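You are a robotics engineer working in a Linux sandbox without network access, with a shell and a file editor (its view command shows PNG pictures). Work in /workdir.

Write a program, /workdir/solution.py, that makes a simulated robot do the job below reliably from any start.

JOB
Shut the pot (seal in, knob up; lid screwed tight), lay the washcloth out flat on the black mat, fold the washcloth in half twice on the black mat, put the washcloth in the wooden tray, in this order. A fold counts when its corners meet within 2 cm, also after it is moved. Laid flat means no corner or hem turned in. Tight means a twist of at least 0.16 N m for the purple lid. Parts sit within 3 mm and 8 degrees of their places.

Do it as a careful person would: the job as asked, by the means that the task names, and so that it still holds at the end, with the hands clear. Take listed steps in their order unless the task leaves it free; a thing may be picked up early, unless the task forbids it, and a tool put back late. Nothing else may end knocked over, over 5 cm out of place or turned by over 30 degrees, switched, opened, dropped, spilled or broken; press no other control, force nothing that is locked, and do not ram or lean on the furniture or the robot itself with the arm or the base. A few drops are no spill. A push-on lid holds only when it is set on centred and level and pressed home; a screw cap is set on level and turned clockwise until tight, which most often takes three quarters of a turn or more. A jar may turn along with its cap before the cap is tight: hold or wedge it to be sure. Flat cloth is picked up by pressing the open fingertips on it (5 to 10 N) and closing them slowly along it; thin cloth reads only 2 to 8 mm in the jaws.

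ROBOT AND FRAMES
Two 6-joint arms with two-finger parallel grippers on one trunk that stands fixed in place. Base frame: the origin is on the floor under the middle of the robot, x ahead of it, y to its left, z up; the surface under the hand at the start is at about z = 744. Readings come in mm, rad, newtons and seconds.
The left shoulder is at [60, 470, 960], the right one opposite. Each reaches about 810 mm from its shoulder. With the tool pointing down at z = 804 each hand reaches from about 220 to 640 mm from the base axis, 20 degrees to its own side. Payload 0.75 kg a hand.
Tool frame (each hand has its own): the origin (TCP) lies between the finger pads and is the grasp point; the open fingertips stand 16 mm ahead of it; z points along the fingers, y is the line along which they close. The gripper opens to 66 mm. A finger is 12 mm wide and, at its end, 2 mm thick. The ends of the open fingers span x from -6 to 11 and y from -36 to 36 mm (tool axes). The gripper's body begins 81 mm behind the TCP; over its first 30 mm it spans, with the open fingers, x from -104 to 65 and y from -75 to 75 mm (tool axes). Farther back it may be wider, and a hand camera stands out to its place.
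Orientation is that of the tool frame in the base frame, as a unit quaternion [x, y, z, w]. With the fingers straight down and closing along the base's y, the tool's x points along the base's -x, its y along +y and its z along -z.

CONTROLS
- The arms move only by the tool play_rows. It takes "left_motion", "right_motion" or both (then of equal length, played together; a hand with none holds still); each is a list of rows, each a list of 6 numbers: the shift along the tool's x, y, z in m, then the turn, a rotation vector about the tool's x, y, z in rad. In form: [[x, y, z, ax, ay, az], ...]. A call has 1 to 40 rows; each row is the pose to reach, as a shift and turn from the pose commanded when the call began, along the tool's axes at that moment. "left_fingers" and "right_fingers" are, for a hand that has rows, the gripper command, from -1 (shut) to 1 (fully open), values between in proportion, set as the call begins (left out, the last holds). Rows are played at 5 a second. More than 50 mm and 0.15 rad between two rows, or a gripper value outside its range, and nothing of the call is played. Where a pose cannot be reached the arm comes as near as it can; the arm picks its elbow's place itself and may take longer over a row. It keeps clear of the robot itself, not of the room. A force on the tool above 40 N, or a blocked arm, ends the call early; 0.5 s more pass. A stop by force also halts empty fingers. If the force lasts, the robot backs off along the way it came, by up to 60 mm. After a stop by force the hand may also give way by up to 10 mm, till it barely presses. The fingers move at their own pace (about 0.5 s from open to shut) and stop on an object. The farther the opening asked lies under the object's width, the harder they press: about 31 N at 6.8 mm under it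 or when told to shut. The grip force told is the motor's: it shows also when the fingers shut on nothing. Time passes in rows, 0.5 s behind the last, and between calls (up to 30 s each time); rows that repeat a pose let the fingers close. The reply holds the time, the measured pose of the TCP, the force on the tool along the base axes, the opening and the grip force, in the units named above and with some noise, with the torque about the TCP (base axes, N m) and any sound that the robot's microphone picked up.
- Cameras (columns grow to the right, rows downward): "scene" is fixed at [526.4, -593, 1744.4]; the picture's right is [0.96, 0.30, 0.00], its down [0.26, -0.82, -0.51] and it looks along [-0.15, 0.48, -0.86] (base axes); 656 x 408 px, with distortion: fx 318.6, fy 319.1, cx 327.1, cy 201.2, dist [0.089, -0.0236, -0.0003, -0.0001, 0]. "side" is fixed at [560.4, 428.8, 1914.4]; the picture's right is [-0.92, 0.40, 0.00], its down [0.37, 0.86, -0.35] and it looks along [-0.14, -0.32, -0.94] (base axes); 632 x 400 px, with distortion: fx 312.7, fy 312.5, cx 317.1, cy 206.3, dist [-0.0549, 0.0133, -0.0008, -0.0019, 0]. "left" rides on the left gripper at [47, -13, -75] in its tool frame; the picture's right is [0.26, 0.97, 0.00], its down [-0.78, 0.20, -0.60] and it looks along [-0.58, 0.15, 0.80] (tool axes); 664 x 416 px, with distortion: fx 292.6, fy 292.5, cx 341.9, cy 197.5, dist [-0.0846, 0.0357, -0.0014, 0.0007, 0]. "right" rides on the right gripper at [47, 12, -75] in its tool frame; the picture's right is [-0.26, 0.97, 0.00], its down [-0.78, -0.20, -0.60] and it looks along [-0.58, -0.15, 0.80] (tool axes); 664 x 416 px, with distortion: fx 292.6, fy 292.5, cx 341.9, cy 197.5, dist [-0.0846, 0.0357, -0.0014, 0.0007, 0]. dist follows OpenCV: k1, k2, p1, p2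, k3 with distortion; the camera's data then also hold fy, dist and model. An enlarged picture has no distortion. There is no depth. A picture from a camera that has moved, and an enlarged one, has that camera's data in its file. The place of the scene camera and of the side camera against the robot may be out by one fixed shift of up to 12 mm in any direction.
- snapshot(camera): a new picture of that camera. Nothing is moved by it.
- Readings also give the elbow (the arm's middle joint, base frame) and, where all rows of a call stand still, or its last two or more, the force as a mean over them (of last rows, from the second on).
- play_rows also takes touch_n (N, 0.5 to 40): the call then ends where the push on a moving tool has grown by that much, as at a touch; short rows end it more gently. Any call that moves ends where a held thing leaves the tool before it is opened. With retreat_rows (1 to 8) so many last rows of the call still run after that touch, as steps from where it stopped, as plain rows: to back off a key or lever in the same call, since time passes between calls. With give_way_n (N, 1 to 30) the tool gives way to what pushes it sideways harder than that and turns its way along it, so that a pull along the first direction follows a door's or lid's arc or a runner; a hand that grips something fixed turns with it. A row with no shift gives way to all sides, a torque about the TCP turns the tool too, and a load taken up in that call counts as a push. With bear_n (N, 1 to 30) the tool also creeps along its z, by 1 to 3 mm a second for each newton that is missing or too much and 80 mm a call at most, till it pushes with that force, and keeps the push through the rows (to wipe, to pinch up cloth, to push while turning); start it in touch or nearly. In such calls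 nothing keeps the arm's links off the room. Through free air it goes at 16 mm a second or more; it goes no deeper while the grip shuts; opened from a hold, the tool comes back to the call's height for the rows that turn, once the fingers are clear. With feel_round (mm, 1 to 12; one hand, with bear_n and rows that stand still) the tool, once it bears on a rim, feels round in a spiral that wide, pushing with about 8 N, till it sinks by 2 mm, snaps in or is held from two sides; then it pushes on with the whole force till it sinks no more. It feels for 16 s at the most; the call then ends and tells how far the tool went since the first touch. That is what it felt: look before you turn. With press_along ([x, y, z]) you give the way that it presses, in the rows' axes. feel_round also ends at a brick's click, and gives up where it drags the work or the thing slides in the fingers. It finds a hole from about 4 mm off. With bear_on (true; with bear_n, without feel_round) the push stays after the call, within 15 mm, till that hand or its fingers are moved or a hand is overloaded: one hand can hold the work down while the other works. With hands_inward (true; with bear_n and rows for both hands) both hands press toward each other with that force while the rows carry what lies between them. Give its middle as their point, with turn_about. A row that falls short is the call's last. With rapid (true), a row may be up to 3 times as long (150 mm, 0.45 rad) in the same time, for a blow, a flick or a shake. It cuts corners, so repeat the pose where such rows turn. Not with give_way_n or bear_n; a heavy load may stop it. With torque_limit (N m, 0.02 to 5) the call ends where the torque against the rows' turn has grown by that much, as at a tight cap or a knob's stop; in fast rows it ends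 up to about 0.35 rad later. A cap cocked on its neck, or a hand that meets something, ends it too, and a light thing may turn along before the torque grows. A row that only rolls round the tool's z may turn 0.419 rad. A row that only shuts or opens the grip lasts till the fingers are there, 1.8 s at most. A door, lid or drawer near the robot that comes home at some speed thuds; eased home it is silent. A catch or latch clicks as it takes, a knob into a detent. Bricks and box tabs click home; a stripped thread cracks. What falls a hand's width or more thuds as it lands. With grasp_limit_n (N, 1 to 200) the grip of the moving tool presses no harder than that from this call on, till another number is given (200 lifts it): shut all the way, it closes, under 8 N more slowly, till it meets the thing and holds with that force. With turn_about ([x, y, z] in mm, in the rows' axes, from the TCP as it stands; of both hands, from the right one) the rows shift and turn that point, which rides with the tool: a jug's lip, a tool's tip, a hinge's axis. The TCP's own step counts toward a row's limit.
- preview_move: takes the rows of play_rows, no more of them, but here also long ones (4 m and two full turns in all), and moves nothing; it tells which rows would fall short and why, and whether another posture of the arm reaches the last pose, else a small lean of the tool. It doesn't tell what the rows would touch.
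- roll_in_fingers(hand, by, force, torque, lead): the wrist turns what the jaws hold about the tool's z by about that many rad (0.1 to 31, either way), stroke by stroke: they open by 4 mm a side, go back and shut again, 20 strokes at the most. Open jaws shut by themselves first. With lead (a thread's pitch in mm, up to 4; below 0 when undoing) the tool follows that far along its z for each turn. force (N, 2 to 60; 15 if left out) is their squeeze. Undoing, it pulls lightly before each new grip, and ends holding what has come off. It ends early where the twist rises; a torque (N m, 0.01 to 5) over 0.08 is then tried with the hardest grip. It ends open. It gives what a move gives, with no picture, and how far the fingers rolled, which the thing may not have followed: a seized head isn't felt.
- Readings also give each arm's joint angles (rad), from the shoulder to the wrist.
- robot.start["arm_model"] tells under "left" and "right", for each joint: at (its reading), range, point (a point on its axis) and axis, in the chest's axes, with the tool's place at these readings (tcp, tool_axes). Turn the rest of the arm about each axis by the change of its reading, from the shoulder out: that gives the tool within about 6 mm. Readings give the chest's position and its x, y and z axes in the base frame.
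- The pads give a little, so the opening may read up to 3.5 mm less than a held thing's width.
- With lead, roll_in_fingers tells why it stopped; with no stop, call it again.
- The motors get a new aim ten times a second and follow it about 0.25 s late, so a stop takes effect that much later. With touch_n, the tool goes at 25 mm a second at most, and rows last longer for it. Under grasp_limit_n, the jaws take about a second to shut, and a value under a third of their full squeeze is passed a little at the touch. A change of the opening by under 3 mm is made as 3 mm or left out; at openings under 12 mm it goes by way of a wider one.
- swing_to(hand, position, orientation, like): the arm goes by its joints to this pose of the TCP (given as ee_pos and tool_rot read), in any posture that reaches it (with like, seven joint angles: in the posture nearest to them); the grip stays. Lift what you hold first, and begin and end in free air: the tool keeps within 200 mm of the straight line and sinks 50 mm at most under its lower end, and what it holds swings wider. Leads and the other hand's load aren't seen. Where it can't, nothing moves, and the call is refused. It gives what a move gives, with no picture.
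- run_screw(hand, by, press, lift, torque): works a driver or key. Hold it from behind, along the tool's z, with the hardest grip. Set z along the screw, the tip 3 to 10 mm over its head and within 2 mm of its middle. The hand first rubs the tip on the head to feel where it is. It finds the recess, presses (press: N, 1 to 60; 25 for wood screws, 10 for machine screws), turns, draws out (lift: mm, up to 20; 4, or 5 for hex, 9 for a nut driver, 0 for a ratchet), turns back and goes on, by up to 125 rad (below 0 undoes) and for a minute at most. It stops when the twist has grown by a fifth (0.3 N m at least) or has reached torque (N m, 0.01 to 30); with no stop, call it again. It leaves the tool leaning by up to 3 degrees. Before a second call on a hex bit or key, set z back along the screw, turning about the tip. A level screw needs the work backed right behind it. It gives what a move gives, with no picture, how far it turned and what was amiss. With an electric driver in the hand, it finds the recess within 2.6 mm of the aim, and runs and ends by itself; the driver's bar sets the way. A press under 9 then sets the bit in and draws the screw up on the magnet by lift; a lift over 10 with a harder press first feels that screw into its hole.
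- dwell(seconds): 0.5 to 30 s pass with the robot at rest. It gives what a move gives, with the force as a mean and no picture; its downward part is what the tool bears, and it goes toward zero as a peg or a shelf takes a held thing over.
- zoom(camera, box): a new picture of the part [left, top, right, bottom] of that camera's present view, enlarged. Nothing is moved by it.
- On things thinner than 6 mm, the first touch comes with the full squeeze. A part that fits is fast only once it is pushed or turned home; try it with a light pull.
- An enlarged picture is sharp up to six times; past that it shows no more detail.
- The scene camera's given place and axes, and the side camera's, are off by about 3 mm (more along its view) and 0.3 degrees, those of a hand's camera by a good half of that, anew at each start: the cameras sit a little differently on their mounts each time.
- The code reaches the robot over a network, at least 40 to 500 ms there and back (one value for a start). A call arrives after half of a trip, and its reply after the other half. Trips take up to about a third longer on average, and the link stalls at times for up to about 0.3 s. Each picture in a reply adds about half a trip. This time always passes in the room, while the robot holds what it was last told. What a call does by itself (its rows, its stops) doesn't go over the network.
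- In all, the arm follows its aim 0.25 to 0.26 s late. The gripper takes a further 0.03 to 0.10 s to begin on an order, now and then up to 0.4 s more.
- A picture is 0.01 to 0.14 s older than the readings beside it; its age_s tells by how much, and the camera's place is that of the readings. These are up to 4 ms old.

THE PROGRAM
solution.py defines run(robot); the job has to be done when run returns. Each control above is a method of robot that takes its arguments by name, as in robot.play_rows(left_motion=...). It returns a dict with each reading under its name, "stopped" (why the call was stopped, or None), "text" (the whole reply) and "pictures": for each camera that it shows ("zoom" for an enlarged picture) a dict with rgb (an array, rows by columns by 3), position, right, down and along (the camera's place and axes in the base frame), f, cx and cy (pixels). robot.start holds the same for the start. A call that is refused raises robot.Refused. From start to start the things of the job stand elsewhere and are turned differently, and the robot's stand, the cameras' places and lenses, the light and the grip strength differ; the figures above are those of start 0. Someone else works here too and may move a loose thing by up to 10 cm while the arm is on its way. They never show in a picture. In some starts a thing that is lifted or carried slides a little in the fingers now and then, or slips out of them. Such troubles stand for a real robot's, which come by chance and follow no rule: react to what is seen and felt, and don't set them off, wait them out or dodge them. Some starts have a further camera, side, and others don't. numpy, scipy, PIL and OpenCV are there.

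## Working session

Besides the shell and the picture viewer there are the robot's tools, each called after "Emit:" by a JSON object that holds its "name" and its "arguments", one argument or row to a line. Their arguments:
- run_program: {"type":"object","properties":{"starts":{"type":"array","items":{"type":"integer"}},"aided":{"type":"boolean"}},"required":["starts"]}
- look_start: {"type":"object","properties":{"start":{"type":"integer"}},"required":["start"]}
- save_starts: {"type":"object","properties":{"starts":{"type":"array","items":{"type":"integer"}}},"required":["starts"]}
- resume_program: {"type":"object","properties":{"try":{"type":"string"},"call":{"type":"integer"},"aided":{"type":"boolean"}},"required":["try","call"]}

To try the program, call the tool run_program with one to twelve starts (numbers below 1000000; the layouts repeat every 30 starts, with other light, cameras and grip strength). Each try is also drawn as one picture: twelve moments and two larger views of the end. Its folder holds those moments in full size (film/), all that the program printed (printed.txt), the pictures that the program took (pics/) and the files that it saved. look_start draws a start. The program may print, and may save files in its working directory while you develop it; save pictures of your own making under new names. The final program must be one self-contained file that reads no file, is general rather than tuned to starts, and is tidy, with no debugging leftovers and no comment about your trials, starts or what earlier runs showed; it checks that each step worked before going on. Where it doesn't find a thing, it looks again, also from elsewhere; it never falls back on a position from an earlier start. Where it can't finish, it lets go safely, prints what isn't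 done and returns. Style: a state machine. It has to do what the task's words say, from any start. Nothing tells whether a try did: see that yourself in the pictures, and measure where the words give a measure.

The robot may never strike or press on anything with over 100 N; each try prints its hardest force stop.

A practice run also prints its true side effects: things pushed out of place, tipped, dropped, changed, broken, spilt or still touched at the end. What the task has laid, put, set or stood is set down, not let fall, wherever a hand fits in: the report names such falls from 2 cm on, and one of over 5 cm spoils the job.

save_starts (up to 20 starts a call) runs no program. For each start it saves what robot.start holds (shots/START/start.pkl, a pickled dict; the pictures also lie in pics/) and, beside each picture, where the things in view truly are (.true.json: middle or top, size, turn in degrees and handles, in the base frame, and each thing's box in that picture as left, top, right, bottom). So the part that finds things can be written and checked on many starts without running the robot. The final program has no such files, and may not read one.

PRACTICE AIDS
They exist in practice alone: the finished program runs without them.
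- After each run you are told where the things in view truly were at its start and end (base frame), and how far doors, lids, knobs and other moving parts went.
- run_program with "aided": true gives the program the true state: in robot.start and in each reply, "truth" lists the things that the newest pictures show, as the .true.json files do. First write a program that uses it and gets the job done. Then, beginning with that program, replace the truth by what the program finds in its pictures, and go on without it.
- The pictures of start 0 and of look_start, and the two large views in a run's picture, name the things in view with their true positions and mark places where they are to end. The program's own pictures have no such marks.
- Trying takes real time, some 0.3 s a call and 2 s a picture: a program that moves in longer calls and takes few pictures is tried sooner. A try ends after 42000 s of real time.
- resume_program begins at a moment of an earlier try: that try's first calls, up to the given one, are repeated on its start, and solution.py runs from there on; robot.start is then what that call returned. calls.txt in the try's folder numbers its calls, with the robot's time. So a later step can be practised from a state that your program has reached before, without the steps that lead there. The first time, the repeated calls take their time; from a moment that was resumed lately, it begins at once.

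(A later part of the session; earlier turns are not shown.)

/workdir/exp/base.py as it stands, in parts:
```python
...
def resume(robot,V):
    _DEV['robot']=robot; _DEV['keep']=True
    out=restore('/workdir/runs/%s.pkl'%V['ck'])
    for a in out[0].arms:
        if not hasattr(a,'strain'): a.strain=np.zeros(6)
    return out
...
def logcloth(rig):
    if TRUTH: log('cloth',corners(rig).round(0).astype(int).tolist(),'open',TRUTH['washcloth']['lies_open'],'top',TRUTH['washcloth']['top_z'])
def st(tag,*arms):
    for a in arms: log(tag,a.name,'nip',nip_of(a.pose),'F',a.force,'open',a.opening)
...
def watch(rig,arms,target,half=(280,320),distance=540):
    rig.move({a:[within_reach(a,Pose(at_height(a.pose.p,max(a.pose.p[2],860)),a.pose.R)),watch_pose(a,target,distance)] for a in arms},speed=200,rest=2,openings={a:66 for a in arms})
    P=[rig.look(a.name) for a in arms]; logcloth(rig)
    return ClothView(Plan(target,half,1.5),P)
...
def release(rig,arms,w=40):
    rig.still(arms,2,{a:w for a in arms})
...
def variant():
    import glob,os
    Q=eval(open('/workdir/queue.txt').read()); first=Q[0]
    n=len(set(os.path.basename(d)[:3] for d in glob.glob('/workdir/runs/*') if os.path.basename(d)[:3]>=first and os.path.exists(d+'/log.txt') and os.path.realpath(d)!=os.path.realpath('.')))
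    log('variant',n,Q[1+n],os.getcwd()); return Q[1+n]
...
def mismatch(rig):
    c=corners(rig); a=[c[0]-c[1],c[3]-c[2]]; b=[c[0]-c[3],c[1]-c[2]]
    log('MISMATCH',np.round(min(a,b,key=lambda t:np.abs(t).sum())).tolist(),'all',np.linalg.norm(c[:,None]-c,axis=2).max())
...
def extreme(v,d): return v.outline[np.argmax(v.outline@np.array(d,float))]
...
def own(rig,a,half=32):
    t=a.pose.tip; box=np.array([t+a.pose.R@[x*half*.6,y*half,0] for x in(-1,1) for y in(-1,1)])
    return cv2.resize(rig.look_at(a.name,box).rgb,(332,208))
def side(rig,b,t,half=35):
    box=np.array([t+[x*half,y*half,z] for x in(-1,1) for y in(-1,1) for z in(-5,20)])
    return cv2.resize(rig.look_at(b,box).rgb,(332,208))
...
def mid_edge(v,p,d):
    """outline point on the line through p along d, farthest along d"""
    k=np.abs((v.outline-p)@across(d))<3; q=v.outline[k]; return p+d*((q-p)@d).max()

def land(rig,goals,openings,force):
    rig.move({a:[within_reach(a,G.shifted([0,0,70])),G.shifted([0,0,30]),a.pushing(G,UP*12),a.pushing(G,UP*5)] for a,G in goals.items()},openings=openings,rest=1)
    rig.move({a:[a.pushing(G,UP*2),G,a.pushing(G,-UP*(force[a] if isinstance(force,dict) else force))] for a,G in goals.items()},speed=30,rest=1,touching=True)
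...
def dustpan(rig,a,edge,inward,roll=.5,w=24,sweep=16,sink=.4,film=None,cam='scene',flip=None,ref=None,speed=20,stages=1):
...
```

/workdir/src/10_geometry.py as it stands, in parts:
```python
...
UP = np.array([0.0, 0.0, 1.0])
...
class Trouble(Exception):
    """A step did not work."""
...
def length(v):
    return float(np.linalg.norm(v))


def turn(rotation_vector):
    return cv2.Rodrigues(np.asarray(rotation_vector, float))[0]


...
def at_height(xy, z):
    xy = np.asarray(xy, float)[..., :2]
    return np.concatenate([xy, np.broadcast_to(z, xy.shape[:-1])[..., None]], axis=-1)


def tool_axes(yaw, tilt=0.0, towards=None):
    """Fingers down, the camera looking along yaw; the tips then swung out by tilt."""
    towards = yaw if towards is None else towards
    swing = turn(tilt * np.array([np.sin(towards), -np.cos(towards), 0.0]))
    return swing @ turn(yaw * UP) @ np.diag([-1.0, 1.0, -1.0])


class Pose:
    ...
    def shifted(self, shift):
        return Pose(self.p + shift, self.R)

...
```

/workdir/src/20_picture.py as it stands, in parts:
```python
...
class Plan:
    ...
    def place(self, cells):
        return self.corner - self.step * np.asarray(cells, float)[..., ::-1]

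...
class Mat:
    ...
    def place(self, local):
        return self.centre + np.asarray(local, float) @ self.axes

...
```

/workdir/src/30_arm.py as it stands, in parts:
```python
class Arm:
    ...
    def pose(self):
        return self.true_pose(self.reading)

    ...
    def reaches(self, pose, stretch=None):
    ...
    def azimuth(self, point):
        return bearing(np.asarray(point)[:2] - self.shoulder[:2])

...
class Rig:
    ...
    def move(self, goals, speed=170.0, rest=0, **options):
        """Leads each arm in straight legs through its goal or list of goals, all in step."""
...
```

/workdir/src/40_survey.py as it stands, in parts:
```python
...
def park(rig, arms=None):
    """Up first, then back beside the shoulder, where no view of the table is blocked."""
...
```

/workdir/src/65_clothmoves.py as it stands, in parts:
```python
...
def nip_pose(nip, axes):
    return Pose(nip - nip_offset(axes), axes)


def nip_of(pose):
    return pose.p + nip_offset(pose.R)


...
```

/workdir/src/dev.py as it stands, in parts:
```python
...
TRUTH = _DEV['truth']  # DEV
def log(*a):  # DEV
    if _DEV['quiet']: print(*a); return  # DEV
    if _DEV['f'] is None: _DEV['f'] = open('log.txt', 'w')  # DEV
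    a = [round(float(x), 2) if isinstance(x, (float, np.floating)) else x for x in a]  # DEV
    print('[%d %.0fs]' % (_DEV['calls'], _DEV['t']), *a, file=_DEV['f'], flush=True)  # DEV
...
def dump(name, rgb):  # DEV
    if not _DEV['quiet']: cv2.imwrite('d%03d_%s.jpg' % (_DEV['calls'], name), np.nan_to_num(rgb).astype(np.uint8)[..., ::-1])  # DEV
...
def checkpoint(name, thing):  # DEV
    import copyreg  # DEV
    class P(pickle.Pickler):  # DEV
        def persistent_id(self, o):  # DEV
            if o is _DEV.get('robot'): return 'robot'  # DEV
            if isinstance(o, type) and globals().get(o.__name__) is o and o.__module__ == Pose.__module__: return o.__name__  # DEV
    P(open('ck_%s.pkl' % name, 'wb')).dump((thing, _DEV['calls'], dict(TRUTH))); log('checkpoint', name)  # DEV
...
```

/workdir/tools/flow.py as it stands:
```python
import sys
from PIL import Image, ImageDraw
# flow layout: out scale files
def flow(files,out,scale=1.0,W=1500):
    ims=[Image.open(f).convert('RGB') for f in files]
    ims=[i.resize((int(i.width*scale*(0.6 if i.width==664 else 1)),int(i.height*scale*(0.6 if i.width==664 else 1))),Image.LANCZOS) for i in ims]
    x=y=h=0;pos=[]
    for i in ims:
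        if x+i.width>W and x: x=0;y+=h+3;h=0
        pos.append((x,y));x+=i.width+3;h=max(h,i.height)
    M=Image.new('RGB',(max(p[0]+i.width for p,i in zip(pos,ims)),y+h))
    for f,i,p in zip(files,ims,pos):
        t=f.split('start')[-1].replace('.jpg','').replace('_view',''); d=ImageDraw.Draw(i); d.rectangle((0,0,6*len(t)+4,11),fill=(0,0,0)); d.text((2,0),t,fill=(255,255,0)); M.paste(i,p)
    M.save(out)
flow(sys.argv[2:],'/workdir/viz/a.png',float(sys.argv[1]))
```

View /workdir/viz/a.png

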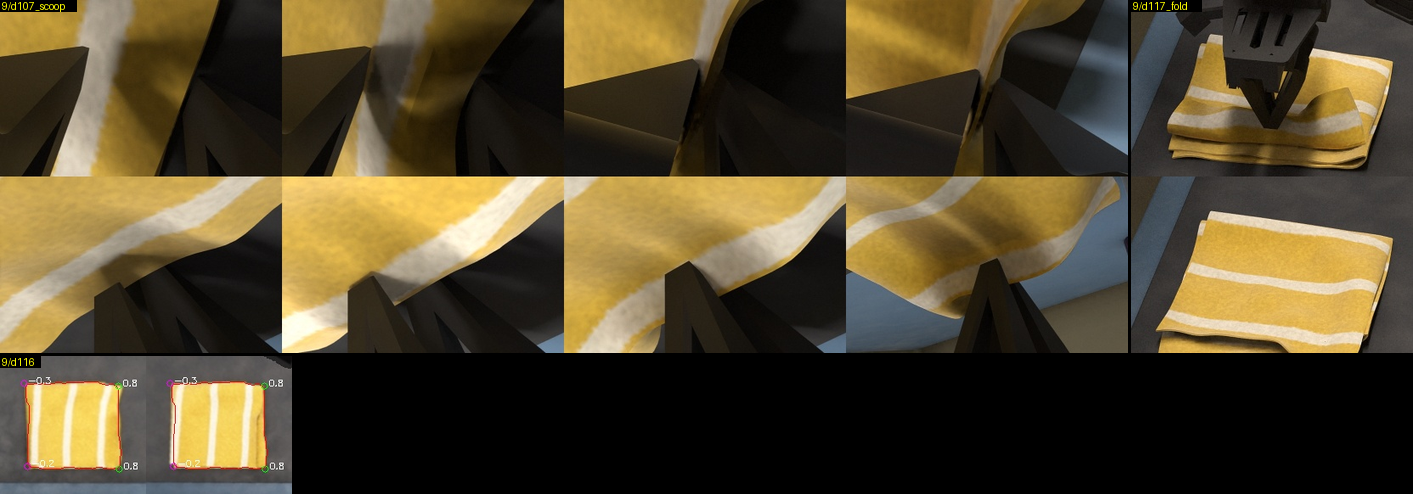

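```bash
cd /workdir
cat > exp/g5.py <<'EOF'
def main(robot):
    V=variant(); rig,mat=resume(robot,V); L,R=rig.arms
    v=watch(rig,[L,R],mat.place([-110,-40])); u=V['u']; Y=np.array([0,1.])
    p=mid_edge(v,extreme(v,[-1,1])*(1-u)+extreme(v,[1,1])*u,Y)
    got=dustpan(rig,L,p,-Y,**V['kw']); r0=V['kw']['roll']
    def at(t,roll): return nip_pose(np.array(t),turn(roll*np.array([-1.,0,0]))@tool_axes(0))
    s=nip_of(L.pose); s2=s+[0,V['pull'],35]
    rig.move({L:[at(s+[0,5,20],r0),at(s2,0)]},speed=100,rest=2); st('pulled',L)
    v=watch(rig,[R],mat.place([-110,-70]))
    q=mid_edge(v,extreme(v,[-1,-1])*(1-u)+extreme(v,[1,-1])*u,-Y); D=nip_of(L.pose)[1]-q[1]; log('D',D,q)
    e=at_height(q+[0,296-D+V['end']],744+V['z'])
    tr=[at(s2+(e-s2)*(1-np.cos(t))/2+UP*V['h']*np.sin(t),V['roll']*t/np.pi) for t in np.linspace(0,np.pi,9)[1:]]
    rig.move({L:tr},speed=100,rest=2); st('end',L); log('e',e)
    film=[side(rig,'scene',e+[0,40,0],80)]; logcloth(rig)
    release(rig,[L],26); P=L.pose; rig.move({L:[P.shifted([0,-V['wipe'],0]),P.shifted([0,-V['wipe']-5,70])]},speed=80)
    v=watch(rig,[L,R],mat.place([-110,0])); mismatch(rig)
    film+=[side(rig,'scene',e+[0,40,0],80)]; dump('fold',np.vstack(film))
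    checkpoint('fold2',(rig,mat))
    u=V['u2']; p=mid_edge(v,extreme(v,[-1,-1])*(1-u)+extreme(v,[1,-1])*u,-Y)
    if V['anchor']:
        t=at_height(p+Y*V['anchor'],747.5); land(rig,{L:nip_pose(t,tool_axes(L.azimuth(t),0.5))},{L:0},6); st('anchor',L)
    else: park(rig,[L])
    film=[]; dustpan(rig,R,p,Y,film=film,cam='scene',**V['kw2']); r0=V['kw2']['roll']
    if V['anchor']: park(rig,[L])
    def at(t,roll,yaw): return nip_pose(np.array(t),turn(yaw*UP)@turn(roll*np.array([1.,0,0]))@tool_axes(0))
    s=nip_of(R.pose)
    rig.move({R:[at(s+[0,3,25],r0,0)]},speed=80,rest=1); st('lifted',R); film.append(np.vstack([own(rig,R),side(rig,'scene',R.pose.tip,50)])); dump('scoop',np.hstack(film)); logcloth(rig)
    T=np.array(TRUTH['cloth tray']['top'])+rig.off+[0,(.5-u)*148,0]
    rig.move({R:[at(s+[0,30,100],.2,0),at(s+[0,60,200],0,0),at(T+[70,60,200],.2,-np.pi/2),at(T+[90,0,200],.3,-np.pi/2),at(T+[90,0,150],.3,-np.pi/2)]},speed=120,rest=2); film=[side(rig,'scene',T+[90,0,80],110)]; logcloth(rig)
    rig.move({R:[at(T+[40,0,110],.3,-np.pi/2),at(T+[-30,0,45],.4,-np.pi/2),at(T+[-65,0,14],.5,-np.pi/2)]},speed=80,rest=2); film+=[side(rig,'scene',T,110)]; logcloth(rig)
    release(rig,[R],26); P=R.pose; rig.move({R:[P.shifted([-25,0,10]),P.shifted([-35,0,70])]},speed=80); park(rig,[R]); film+=[side(rig,'scene',T,110),side(rig,'side',T,110)]; dump('tray',np.hstack(film)); logcloth(rig); mismatch(rig)
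EOF
cat > queue.txt <<'EOF'
['025',
 dict(ck='014_start9/ck_fold1',u=0.5,end=15,z=24,h=105,pull=90,roll=0,wipe=25,kw=dict(roll=.5,w=24,sweep=18),u2=.4,anchor=105,kw2=dict(roll=.5,w=30,sweep=26,stages=2)),
 dict(ck='014_start9/ck_fold1',u=0.5,end=15,z=24,h=105,pull=90,roll=0,wipe=25,kw=dict(roll=.75,w=24,sweep=14),u2=.4,anchor=0,kw2=dict(roll=.75,w=30,sweep=26,stages=2)),
]
EOF
./mk exp/base.py exp/g5.py
```

```text
(no output)
```

Emit:
{"name": "resume_program", "arguments": {
  "try": "014_start9",
  "call": 87,
  "aided": true
}}

```text
start 9: the program ran to its end; ended at 270 s after 48 calls; force stops 0; side effects: none; picture: runs/025_start9/film.png
truly, at the start (base frame, mm): body butter pot middle [306.0, 319.0, 766.0], turned -93.0 degrees; white seal middle [394.0, 351.0, 746.0], turned 6.0 degrees; purple lid middle [368.0, 487.0, 750.0], turned 169.0 degrees; washcloth middle [550.0, 413.0, 762.0], its own corners [[563.0, 410.0, 741.0], [593.0, 322.0, 746.0], [496.0, 465.0, 741.0], [568.0, 547.0, 744.0]], 24% lying open; black mat top [490.0, 50.0, 744.0], turned -90.0 degrees; cloth tray top [534.0, -301.0, 746.0], turned -90.0 degrees
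truly, at the end (base frame, mm): body butter pot middle [306.0, 319.0, 766.0], turned -93.0 degrees; white seal middle [394.0, 351.0, 746.0], turned 6.0 degrees; purple lid middle [368.0, 487.0, 750.0], turned 169.0 degrees; washcloth middle [516.0, -235.0, 761.0], its own corners [[453.0, -234.0, 753.0], [453.0, -149.0, 745.0], [508.0, -162.0, 781.0], [431.0, -229.0, 747.0]], 27% lying open; black mat top [490.0, 50.0, 744.0], turned -90.0 degrees; cloth tray top [534.0, -301.0, 746.0], turned -90.0 degrees; wooden tray middle [534.0, -301.0, 754.0], turned -90.0 degrees
```

Emit:
{"name": "resume_program", "arguments": {
  "try": "014_start9",
  "call": 87,
  "aided": true
}}

```text
start 9: the program ran to its end; ended at 265 s after 46 calls; force stops 0; side effects: none; picture: runs/026_start9/film.png
truly, at the start (base frame, mm): body butter pot middle [306.0, 319.0, 766.0], turned -93.0 degrees; white seal middle [394.0, 351.0, 746.0], turned 6.0 degrees; purple lid middle [368.0, 487.0, 750.0], turned 169.0 degrees; washcloth middle [550.0, 413.0, 762.0], its own corners [[563.0, 410.0, 741.0], [593.0, 322.0, 746.0], [496.0, 465.0, 741.0], [568.0, 547.0, 744.0]], 24% lying open; black mat top [490.0, 50.0, 744.0], turned -90.0 degrees; cloth tray top [534.0, -301.0, 746.0], turned -90.0 degrees
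truly, at the end (base frame, mm): body butter pot middle [306.0, 319.0, 766.0], turned -93.0 degrees; white seal middle [394.0, 351.0, 746.0], turned 6.0 degrees; purple lid middle [368.0, 487.0, 750.0], turned 169.0 degrees; washcloth middle [545.0, -214.0, 765.0], its own corners [[496.0, -227.0, 747.0], [451.0, -277.0, 747.0], [507.0, -199.0, 763.0], [504.0, -55.0, 750.0]], 35% lying open; black mat top [490.0, 50.0, 744.0], turned -90.0 degrees; cloth tray top [534.0, -301.0, 746.0], turned -90.0 degrees; wooden tray middle [534.0, -301.0, 754.0], turned -90.0 degrees
```

```bash
cd /workdir && W=130 ./lg 025 026 | grep -v "touch\|runup"; python3 tools/flow.py 0.8 $(for r in 025 026; do ls runs/${r}_start9/d*{fold,scoop,tray}.jpg; done)
```

```text
== 025
[90 186s] cloth [[309, -138, 747], [309, -140, 745], [310, 153, 749], [310, 149, 753]] open 0.5 top 755.0
[94 197s]    down open 24.4 in -6.2 side 1.4 z 0.7 F [-3.8  2.8  3.2]
[95 199s]    swept open 24.4 in 15.3 side 3.4 z 0.9 F [-3.2  5.3  4.4]
[96 201s]    shut open 3.8 in 23.4 side -1.1 z 3.8 F [ 4.1 -4.5 -0.2]
[97 203s] pulled left nip [382.5 221.4 782. ] F [ 0.1  0.3 -3.3] open 3.5
[99 205s] cloth [[306, -36, 745], [314, -48, 745], [314, 247, 767], [321, 251, 773]] open 0.47 top 798.0
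[99 205s] D 268.26 [380.7 -47.1]
[100 212s] end left nip [381.5  -2.4 769.5] F [-4.5  7.2  1.4] open 3.5
[100 212s] e [380.7  -4.4 768. ]
[101 212s] cloth [[305, -30, 745], [314, -43, 745], [317, 30, 761], [323, 31, 764]] open 0.25 top 788.0
[106 219s] cloth [[305, -30, 746], [314, -43, 745], [310, 12, 759], [310, -61, 760]] open 0.26 top 777.0
[106 219s] MISMATCH [[-9.0, 13.0, 1.0], [0.0, -73.0, 1.0]] all 73.01
[109 227s] anchor left nip [366.8  60.1 747.3] F [ 2.8 -3.6  7. ] open 0.0
[113 236s]    down open 30.0 in -7.7 side -1.7 z 1.6 F [-3.2 -4.2  5.1]
[114 238s]    swept open 30.1 in 6.5 side -2.9 z 1.4 F [-3.4 -5.8  2.9]
[116 238s] cloth [[305, -30, 745], [313, -42, 745], [305, 15, 759], [313, -60, 745]] open 0.25 top 775.0
[117 241s]    swept open 30.1 in 22.2 side -3.3 z 1.4 F [-4.9 -6.9  4.2]
[119 241s] cloth [[307, -28, 745], [318, -38, 745], [305, 26, 756], [320, -53, 747]] open 0.24 top 781.0
[120 243s]    shut open 7.8 in 27.3 side 0.9 z 3.2 F [ 4.9  7.4 -1.6]
[122 243s] cloth [[306, -28, 745], [319, -38, 745], [300, 25, 757], [317, -44, 753]] open 0.23 top 781.0
[124 249s] lifted right nip [364.5 -14.2 770.4] F [-0.1  0.3 -3. ] open 7.8
[126 249s] cloth [[303, -29, 752], [318, -39, 745], [299, 33, 754], [316, -42, 766]] open 0.22 top 799.0
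[127 252s]    told: {'right hand out of reach, approached as far as the arm can': 'row 8 (row 8: the arm is stretched; short by 12
[128 252s] cloth [[298, 41, 910], [315, -39, 747], [333, 59, 763], [308, 20, 931]] open 0.13 top 944.0
[130 261s] cloth [[456, -238, 753], [456, -154, 745], [511, -165, 780], [451, -228, 765]] open 0.25 top 800.0
[135 269s] cloth [[456, -238, 753], [456, -153, 745], [511, -166, 781], [434, -233, 747]] open 0.27 top 794.0
[135 269s] MISMATCH [[22.0, -5.0, 6.0], [-55.0, 13.0, -36.0]] all 107.58
[135 269s] real seconds 203.93
== 026
[90 186s] cloth [[309, -138, 747], [309, -140, 745], [310, 153, 749], [310, 149, 753]] open 0.5 top 755.0
[94 197s]    down open 24.1 in -7.7 side 1.0 z 0.8 F [-3.7  3.3  5.1]
[95 199s]    stopped: stopped in row 6 (left hand): the force on the tool changed by as much as was asked; the commanded pose now 
[95 199s]    swept open 23.9 in 6.7 side 4.7 z 0.8 F [ 2.  -0.1  0.9]
[96 201s]    shut open 1.7 in 13.1 side -0.8 z 5.0 F [ 1.4 -0.7  1.8]
[97 204s] pulled left nip [379.3 235.4 784.9] F [-3.1  2.  -0.2] open 1.7
[99 205s] cloth [[283, -40, 745], [264, -92, 741], [310, 155, 746], [326, 249, 748]] open 0.33 top 792.0
[99 205s] D 314.64 [288.3 -79.5]
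[100 212s] end left nip [292.1 -79.8 766.7] F [-4.2  9.8  1.1] open 1.7
[100 212s] e [288.3 -83.2 768. ]
[101 212s] cloth [[283, -40, 745], [272, -99, 744], [280, 104, 743], [224, -58, 760]] open 0.2 top 798.0
[103 216s]    told: {'left hand out of reach, approached as far as the arm can': 'row 1 (row 1: joint 2 at its end (1 is at the sh
[106 220s] cloth [[283, -40, 745], [263, -89, 746], [286, 125, 745], [222, -41, 739]] open 0.22 top 798.0
[106 220s] MISMATCH [[20.0, 49.0, -1.0], [-64.0, -166.0, -6.0]] all 215.23
[112 233s]    down open 29.5 in -10.2 side -2.2 z 1.5 F [ -6.7 -16.4  18. ]
[113 235s]    stopped: stopped in row 3 (right hand): the force on the tool changed by as much as was asked; the commanded pose no
[113 235s]    swept open 29.5 in -6.0 side -4.5 z 1.5 F [ 2.8  4.1 -1.2]
[115 235s] cloth [[283, -40, 745], [263, -89, 746], [286, 125, 745], [222, -41, 739]] open 0.22 top 798.0
[116 238s]    swept open 30.0 in 20.5 side 1.1 z 2.6 F [-1.6 -2.6  2.2]
[118 238s] cloth [[283, -40, 745], [261, -72, 741], [287, 127, 745], [219, -33, 740]] open 0.21 top 797.0
[119 241s]    shut open 3.1 in 21.8 side 2.4 z 5.7 F [0.6 1.  1.7]
[121 241s] cloth [[283, -40, 745], [273, -68, 741], [288, 127, 745], [217, -32, 738]] open 0.22 top 796.0
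[122 243s] lifted right nip [278.9 -60.1 778.5] F [ 2.3  3.3 -3.6] open 2.9
[124 243s] cloth [[278, -40, 745], [270, -71, 766], [289, 127, 745], [220, -34, 753]] open 0.2 top 810.0
[126 252s] cloth [[517, -240, 747], [610, -273, 883], [518, -209, 765], [504, -58, 750]] open 0.33 top 899.0
[128 256s] cloth [[499, -231, 747], [465, -273, 751], [510, -203, 763], [507, -59, 750]] open 0.34 top 803.0
[133 264s] cloth [[499, -231, 747], [454, -281, 747], [510, -203, 763], [507, -59, 750]] open 0.35 top 803.0
[133 264s] MISMATCH [[45.0, 50.0, 0.0], [-3.0, 144.0, -13.0]] all 228.26
[133 264s] real seconds 132.13
```

View /workdir/viz/a.png

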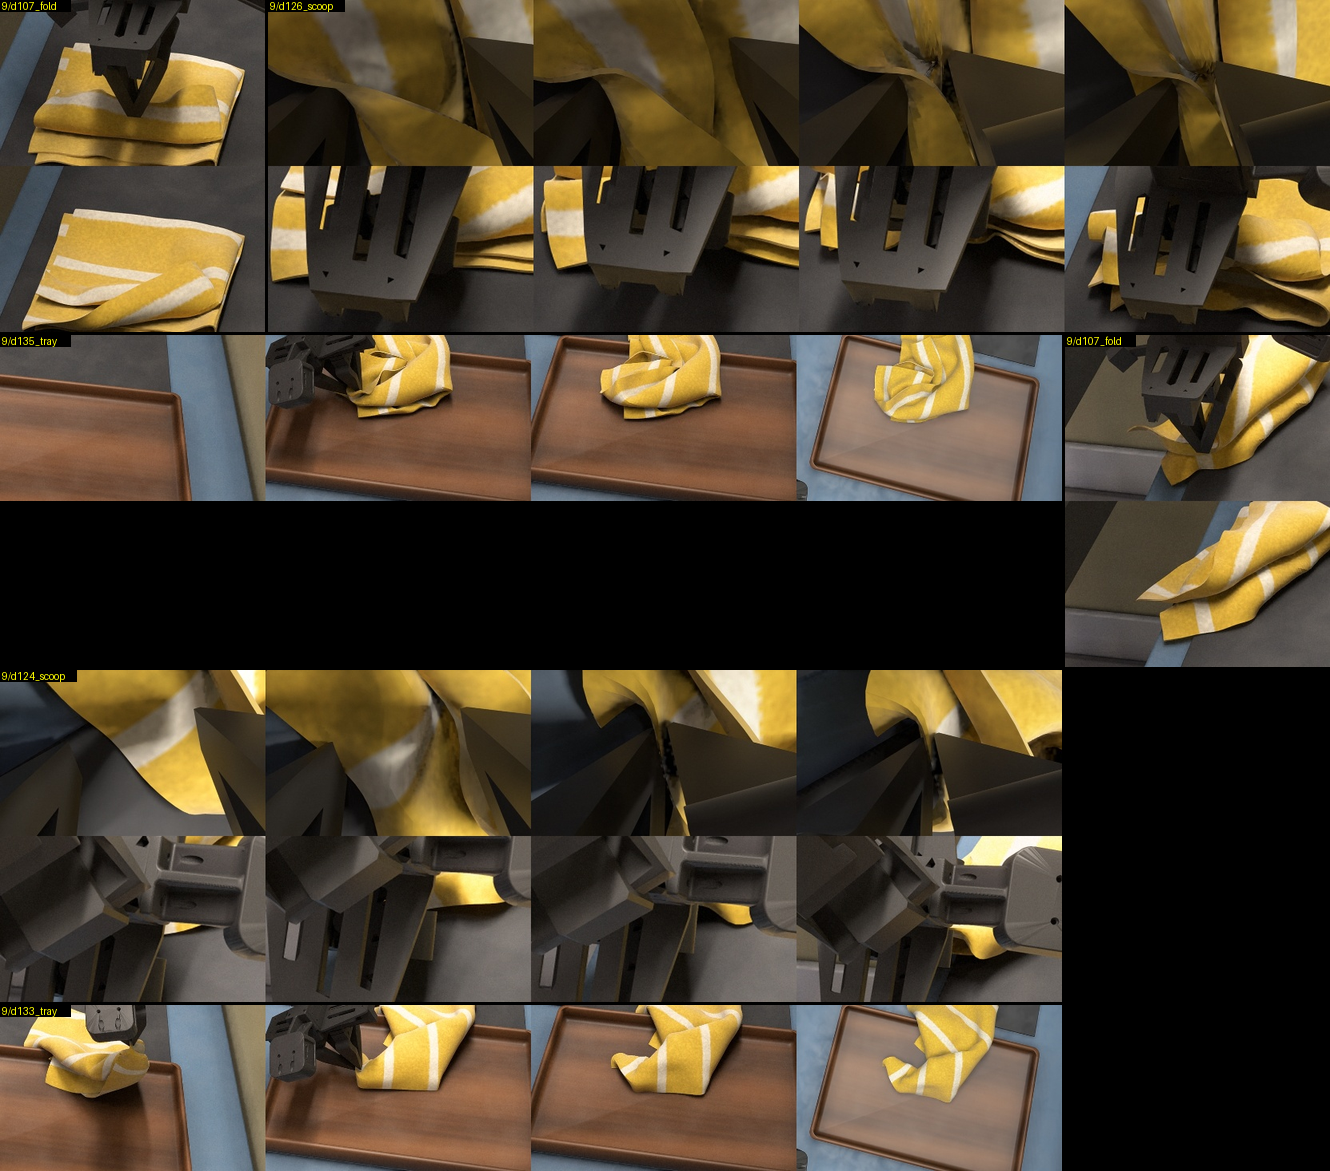

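```bash
cd /workdir
cat >> exp/base.py <<'EOF'
def lean_pose(arm,nip,yaw,roll=0.0,towards=0.0):
    nip=np.array(nip,float); base=tool_axes(yaw,roll,towards); az=arm.azimuth(nip)
    for tilt in np.arange(0,1.3,0.03):
        P=nip_pose(nip,turn(tilt*np.array([np.sin(az),-np.cos(az),0.]))@base)
        if arm.reaches(P,arm.STRETCH-5): return P
    raise Trouble('lean %s'%nip)
def trace(rig,arm,pts,speed=100,n=3,**kw):
    """pts rows: x,y,z,yaw,roll,towards"""
    pts=np.array(pts,float); G=[]
    for p,q in zip(pts,pts[1:]):
        m=max(1,int(length(q[:3]-p[:3])/40))
        G+=[lean_pose(arm,r[:3],*r[3:]) for r in np.linspace(p,q,m+1)[1:]]
    return rig.move({arm:G},speed=speed,**kw)
EOF
cat > exp/g6.py <<'EOF'
def main(robot):
    V=variant(); rig,mat=resume(robot,V); L,R=rig.arms
    v=watch(rig,[L,R],mat.place([-110,-40])); u=V['u']; Y=np.array([0,1.]); H=np.pi/2
    p=mid_edge(v,extreme(v,[-1,1])*(1-u)+extreme(v,[1,1])*u,Y)
    got=dustpan(rig,L,p,-Y,**V['kw']); r0=V['kw']['roll']
    x,y,z=nip_of(L.pose); Z=744
    def P(y,h,r): return [x,y,Z+h,0,r,-H]
    trace(rig,L,[P(y,z-Z,r0),P(y+5,25,r0),P(y,150,.2),P(200,300,0),P(225,290,0)],speed=130,rest=3); st('hang',L)
    film=[side(rig,'scene',np.array([x,200,Z+130]),160)]; logcloth(rig)
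    trace(rig,L,[P(225,290,0),P(130,225,0),P(-50,125,0)],speed=110,rest=1)
    v=watch(rig,[R],np.array([x,110]),distance=450); film+=[side(rig,'scene',np.array([x,60,Z+50]),120)]
    a,b=extreme(v,[-1,1]),extreme(v,[1,1]); q=mid_edge(v,a*(1-u)+b*u,Y); log('tail',a,b,q,'D',q[1]-nip_of(L.pose)[1]); park(rig,[R])
    ye=q[1]-V['end']; yf=q[1]-148; x=q[0]; s=nip_of(L.pose)
    trace(rig,L,[[*s,0,0,-H]]+[P(yf+(ye-yf)*np.sin(t),V['z']+V['h']*np.cos(t),V['roll']*t/H) for t in np.linspace(0,H,6)],speed=90,rest=2); st('end',L)
    film+=[side(rig,'scene',np.array([x,90,Z]),90)]; logcloth(rig)
    release(rig,[L],26); Q=L.pose; rig.move({L:[Q.shifted([0,10,25]),Q.shifted([0,30,70])]},speed=80)
    v=watch(rig,[L,R],np.array([x,60])); mismatch(rig)
    film+=[side(rig,'scene',np.array([x,90,Z]),90)]; dump('fold',np.hstack(film))
    checkpoint('fold2',(rig,mat))
    u=V['u2']; p=mid_edge(v,extreme(v,[-1,-1])*(1-u)+extreme(v,[1,-1])*u,-Y)
    if V['anchor']:
        t=at_height(p+Y*V['anchor'],747.5); land(rig,{L:nip_pose(t,tool_axes(L.azimuth(t),0.5))},{L:0},6); st('anchor',L)
    film=[]; dustpan(rig,R,p,Y,film=film,cam='side',**V['kw2']); r0=V['kw2']['roll']
    if V['anchor']: park(rig,[L])
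    x,y,z=nip_of(R.pose); T=np.array(TRUTH['cloth tray']['top'])+rig.off
    trace(rig,R,[[x,y,z,0,r0,H],[x,y,z+25,0,r0,H]],speed=80,rest=1); st('lifted',R); film.append(np.vstack([own(rig,R),side(rig,'side',R.pose.tip,50)])); dump('scoop',np.hstack(film)); logcloth(rig)
    def W(dx,h,r): return [T[0]+dx,T[1],T[2]+h,-H,r,0]
    trace(rig,R,[[x,y,z+25,0,r0,H],[x,y+10,z+110,0,.2,H],[x,y,z+195,0,0,H],W(100,195,0),W(130,155,0)],speed=120,rest=2); film=[side(rig,'scene',T+[110,0,80],110)]; logcloth(rig)
    trace(rig,R,[W(130,155,0),W(60,105,.2),W(-20,45,.4),W(-65,12,.5)],speed=80,rest=2); film+=[side(rig,'scene',T,110)]; logcloth(rig)
    release(rig,[R],26); Q=R.pose; rig.move({R:[Q.shifted([-25,0,10]),Q.shifted([-35,0,70])]},speed=80); park(rig,[R]); film+=[side(rig,'scene',T,110),side(rig,'side',T,110)]; dump('tray',np.hstack(film)); logcloth(rig); mismatch(rig)
EOF
cat > queue.txt <<'EOF'
['027',
 dict(ck='014_start9/ck_fold1',u=0.5,end=32,z=12,h=95,roll=.5,kw=dict(roll=.5,w=24,sweep=18),u2=.5,anchor=0,kw2=dict(roll=.6,w=34,sweep=24,stages=2,sink=-.7)),
]
EOF
./mk exp/base.py exp/g6.py
```

```text
(no output)
```

Emit:
{"name": "resume_program", "arguments": {
  "try": "014_start9",
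  "call": 87,
  "aided": true
}}

```text
start 9: the program ran to its end; ended at 213 s after 15 calls; force stops 0; side effects: washcloth is still touched; picture: runs/027_start9/film.png
truly, at the start (base frame, mm): body butter pot middle [306.0, 319.0, 766.0], turned -93.0 degrees; white seal middle [394.0, 351.0, 746.0], turned 6.0 degrees; purple lid middle [368.0, 487.0, 750.0], turned 169.0 degrees; washcloth middle [550.0, 413.0, 762.0], its own corners [[563.0, 410.0, 741.0], [593.0, 322.0, 746.0], [496.0, 465.0, 741.0], [568.0, 547.0, 744.0]], 24% lying open; black mat top [490.0, 50.0, 744.0], turned -90.0 degrees; cloth tray top [534.0, -301.0, 746.0], turned -90.0 degrees
truly, at the end (base frame, mm): body butter pot middle [306.0, 319.0, 766.0], turned -93.0 degrees; white seal middle [394.0, 351.0, 746.0], turned 6.0 degrees; purple lid middle [368.0, 487.0, 750.0], turned 169.0 degrees; washcloth middle [394.0, 76.0, 779.0], its own corners [[340.0, 195.0, 745.0], [349.0, 105.0, 745.0], [311.0, 74.0, 745.0], [325.0, -48.0, 829.0]], 29% lying open; black mat top [490.0, 50.0, 744.0], turned -90.0 degrees; cloth tray top [534.0, -301.0, 746.0], turned -90.0 degrees; wooden tray middle [534.0, -301.0, 754.0], turned -90.0 degrees
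EXC
```

```bash
cd /workdir && W=150 ./lg 027 | grep -v "runup"; python3 tools/flow.py 0.9 $(for r in 027; do ls runs/${r}_start9/d*{fold,scoop,tray}.jpg; done)
```

```text
== 027
[90 186s] cloth [[309, -138, 747], [309, -140, 745], [310, 153, 749], [310, 149, 753]] open 0.5 top 755.0
[92 193s]    touch open 23.4 in -19.2 side 0.6 z 0.5 F [ 2.1 -1.7  7.6]
[94 197s]    down open 24.2 in -7.9 side 1.7 z 0.8 F [-3.7  4.2  7.7]
[95 199s]    stopped: stopped in row 6 (left hand): the force on the tool changed by as much as was asked; the commanded pose now lies on the row's li
[95 199s]    swept open 23.7 in 6.3 side 4.4 z 0.8 F [ 2.3 -2.1  1.4]
[96 201s]    shut open 9.9 in 14.2 side -1.0 z 2.4 F [ 4.2 -3.1  3.8]
[97 205s] hang left nip [ 380.6  227.  1035.1] F [ 5.4 -4.1  1.7] open 9.9
[98 205s] cloth [[375, 273, 746], [352, 101, 745], [340, 264, 844], [341, 256, 992]] open 0.16 top 1036.0
[101 212s] cloth [[343, 192, 745], [352, 101, 745], [314, 70, 745], [328, -52, 829]] open 0.29 top 869.0
[102 212s] Traceback (most recent call last):
  File "solution.py", line 904, in run
    try: main(robot)
         ~~~~^^^^^^^
  File "solution.py", line 1044, in main
    a,b=extreme(v,[-1,1]),extreme(v,[1,1]); q=mid_edge(v,a*(1-u)+b*u,Y); log('tail',a,b,q,'D',q[1]-nip_of(L.pose)[1]); park(rig,[R])
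        ~~~~~~~^^^^^^^^^^
  File "solution.py", line 926, in extreme
    def extreme(v,d): return v.outline[np.argmax(v.outline@np.array(d,float))]
                             ^^^^^^^^^
AttributeError: 'ClothView' object has no attribute 'outline'

[102 212s] real seconds 60.56ls: cannot access 'runs/027_start9/d*fold.jpg': No such file or directory
ls: cannot access 'runs/027_start9/d*scoop.jpg': No such file or directory
ls: cannot access 'runs/027_start9/d*tray.jpg': No such file or directory
Traceback (most recent call last):
  File "/workdir/tools/flow.py", line 15, in <module>
    flow(sys.argv[2:],'/workdir/viz/a.png',float(sys.argv[1]))
    ~~~~^^^^^^^^^^^^^^^^^^^^^^^^^^^^^^^^^^^^^^^^^^^^^^^^^^^^^^
  File "/workdir/tools/flow.py", line 11, in flow
    M=Image.new('RGB',(max(p[0]+i.width for p,i in zip(pos,ims)),y+h))
                       ~~~^^^^^^^^^^^^^^^^^^^^^^^^^^^^^^^^^^^^^^
ValueError: max() iterable argument is empty
```

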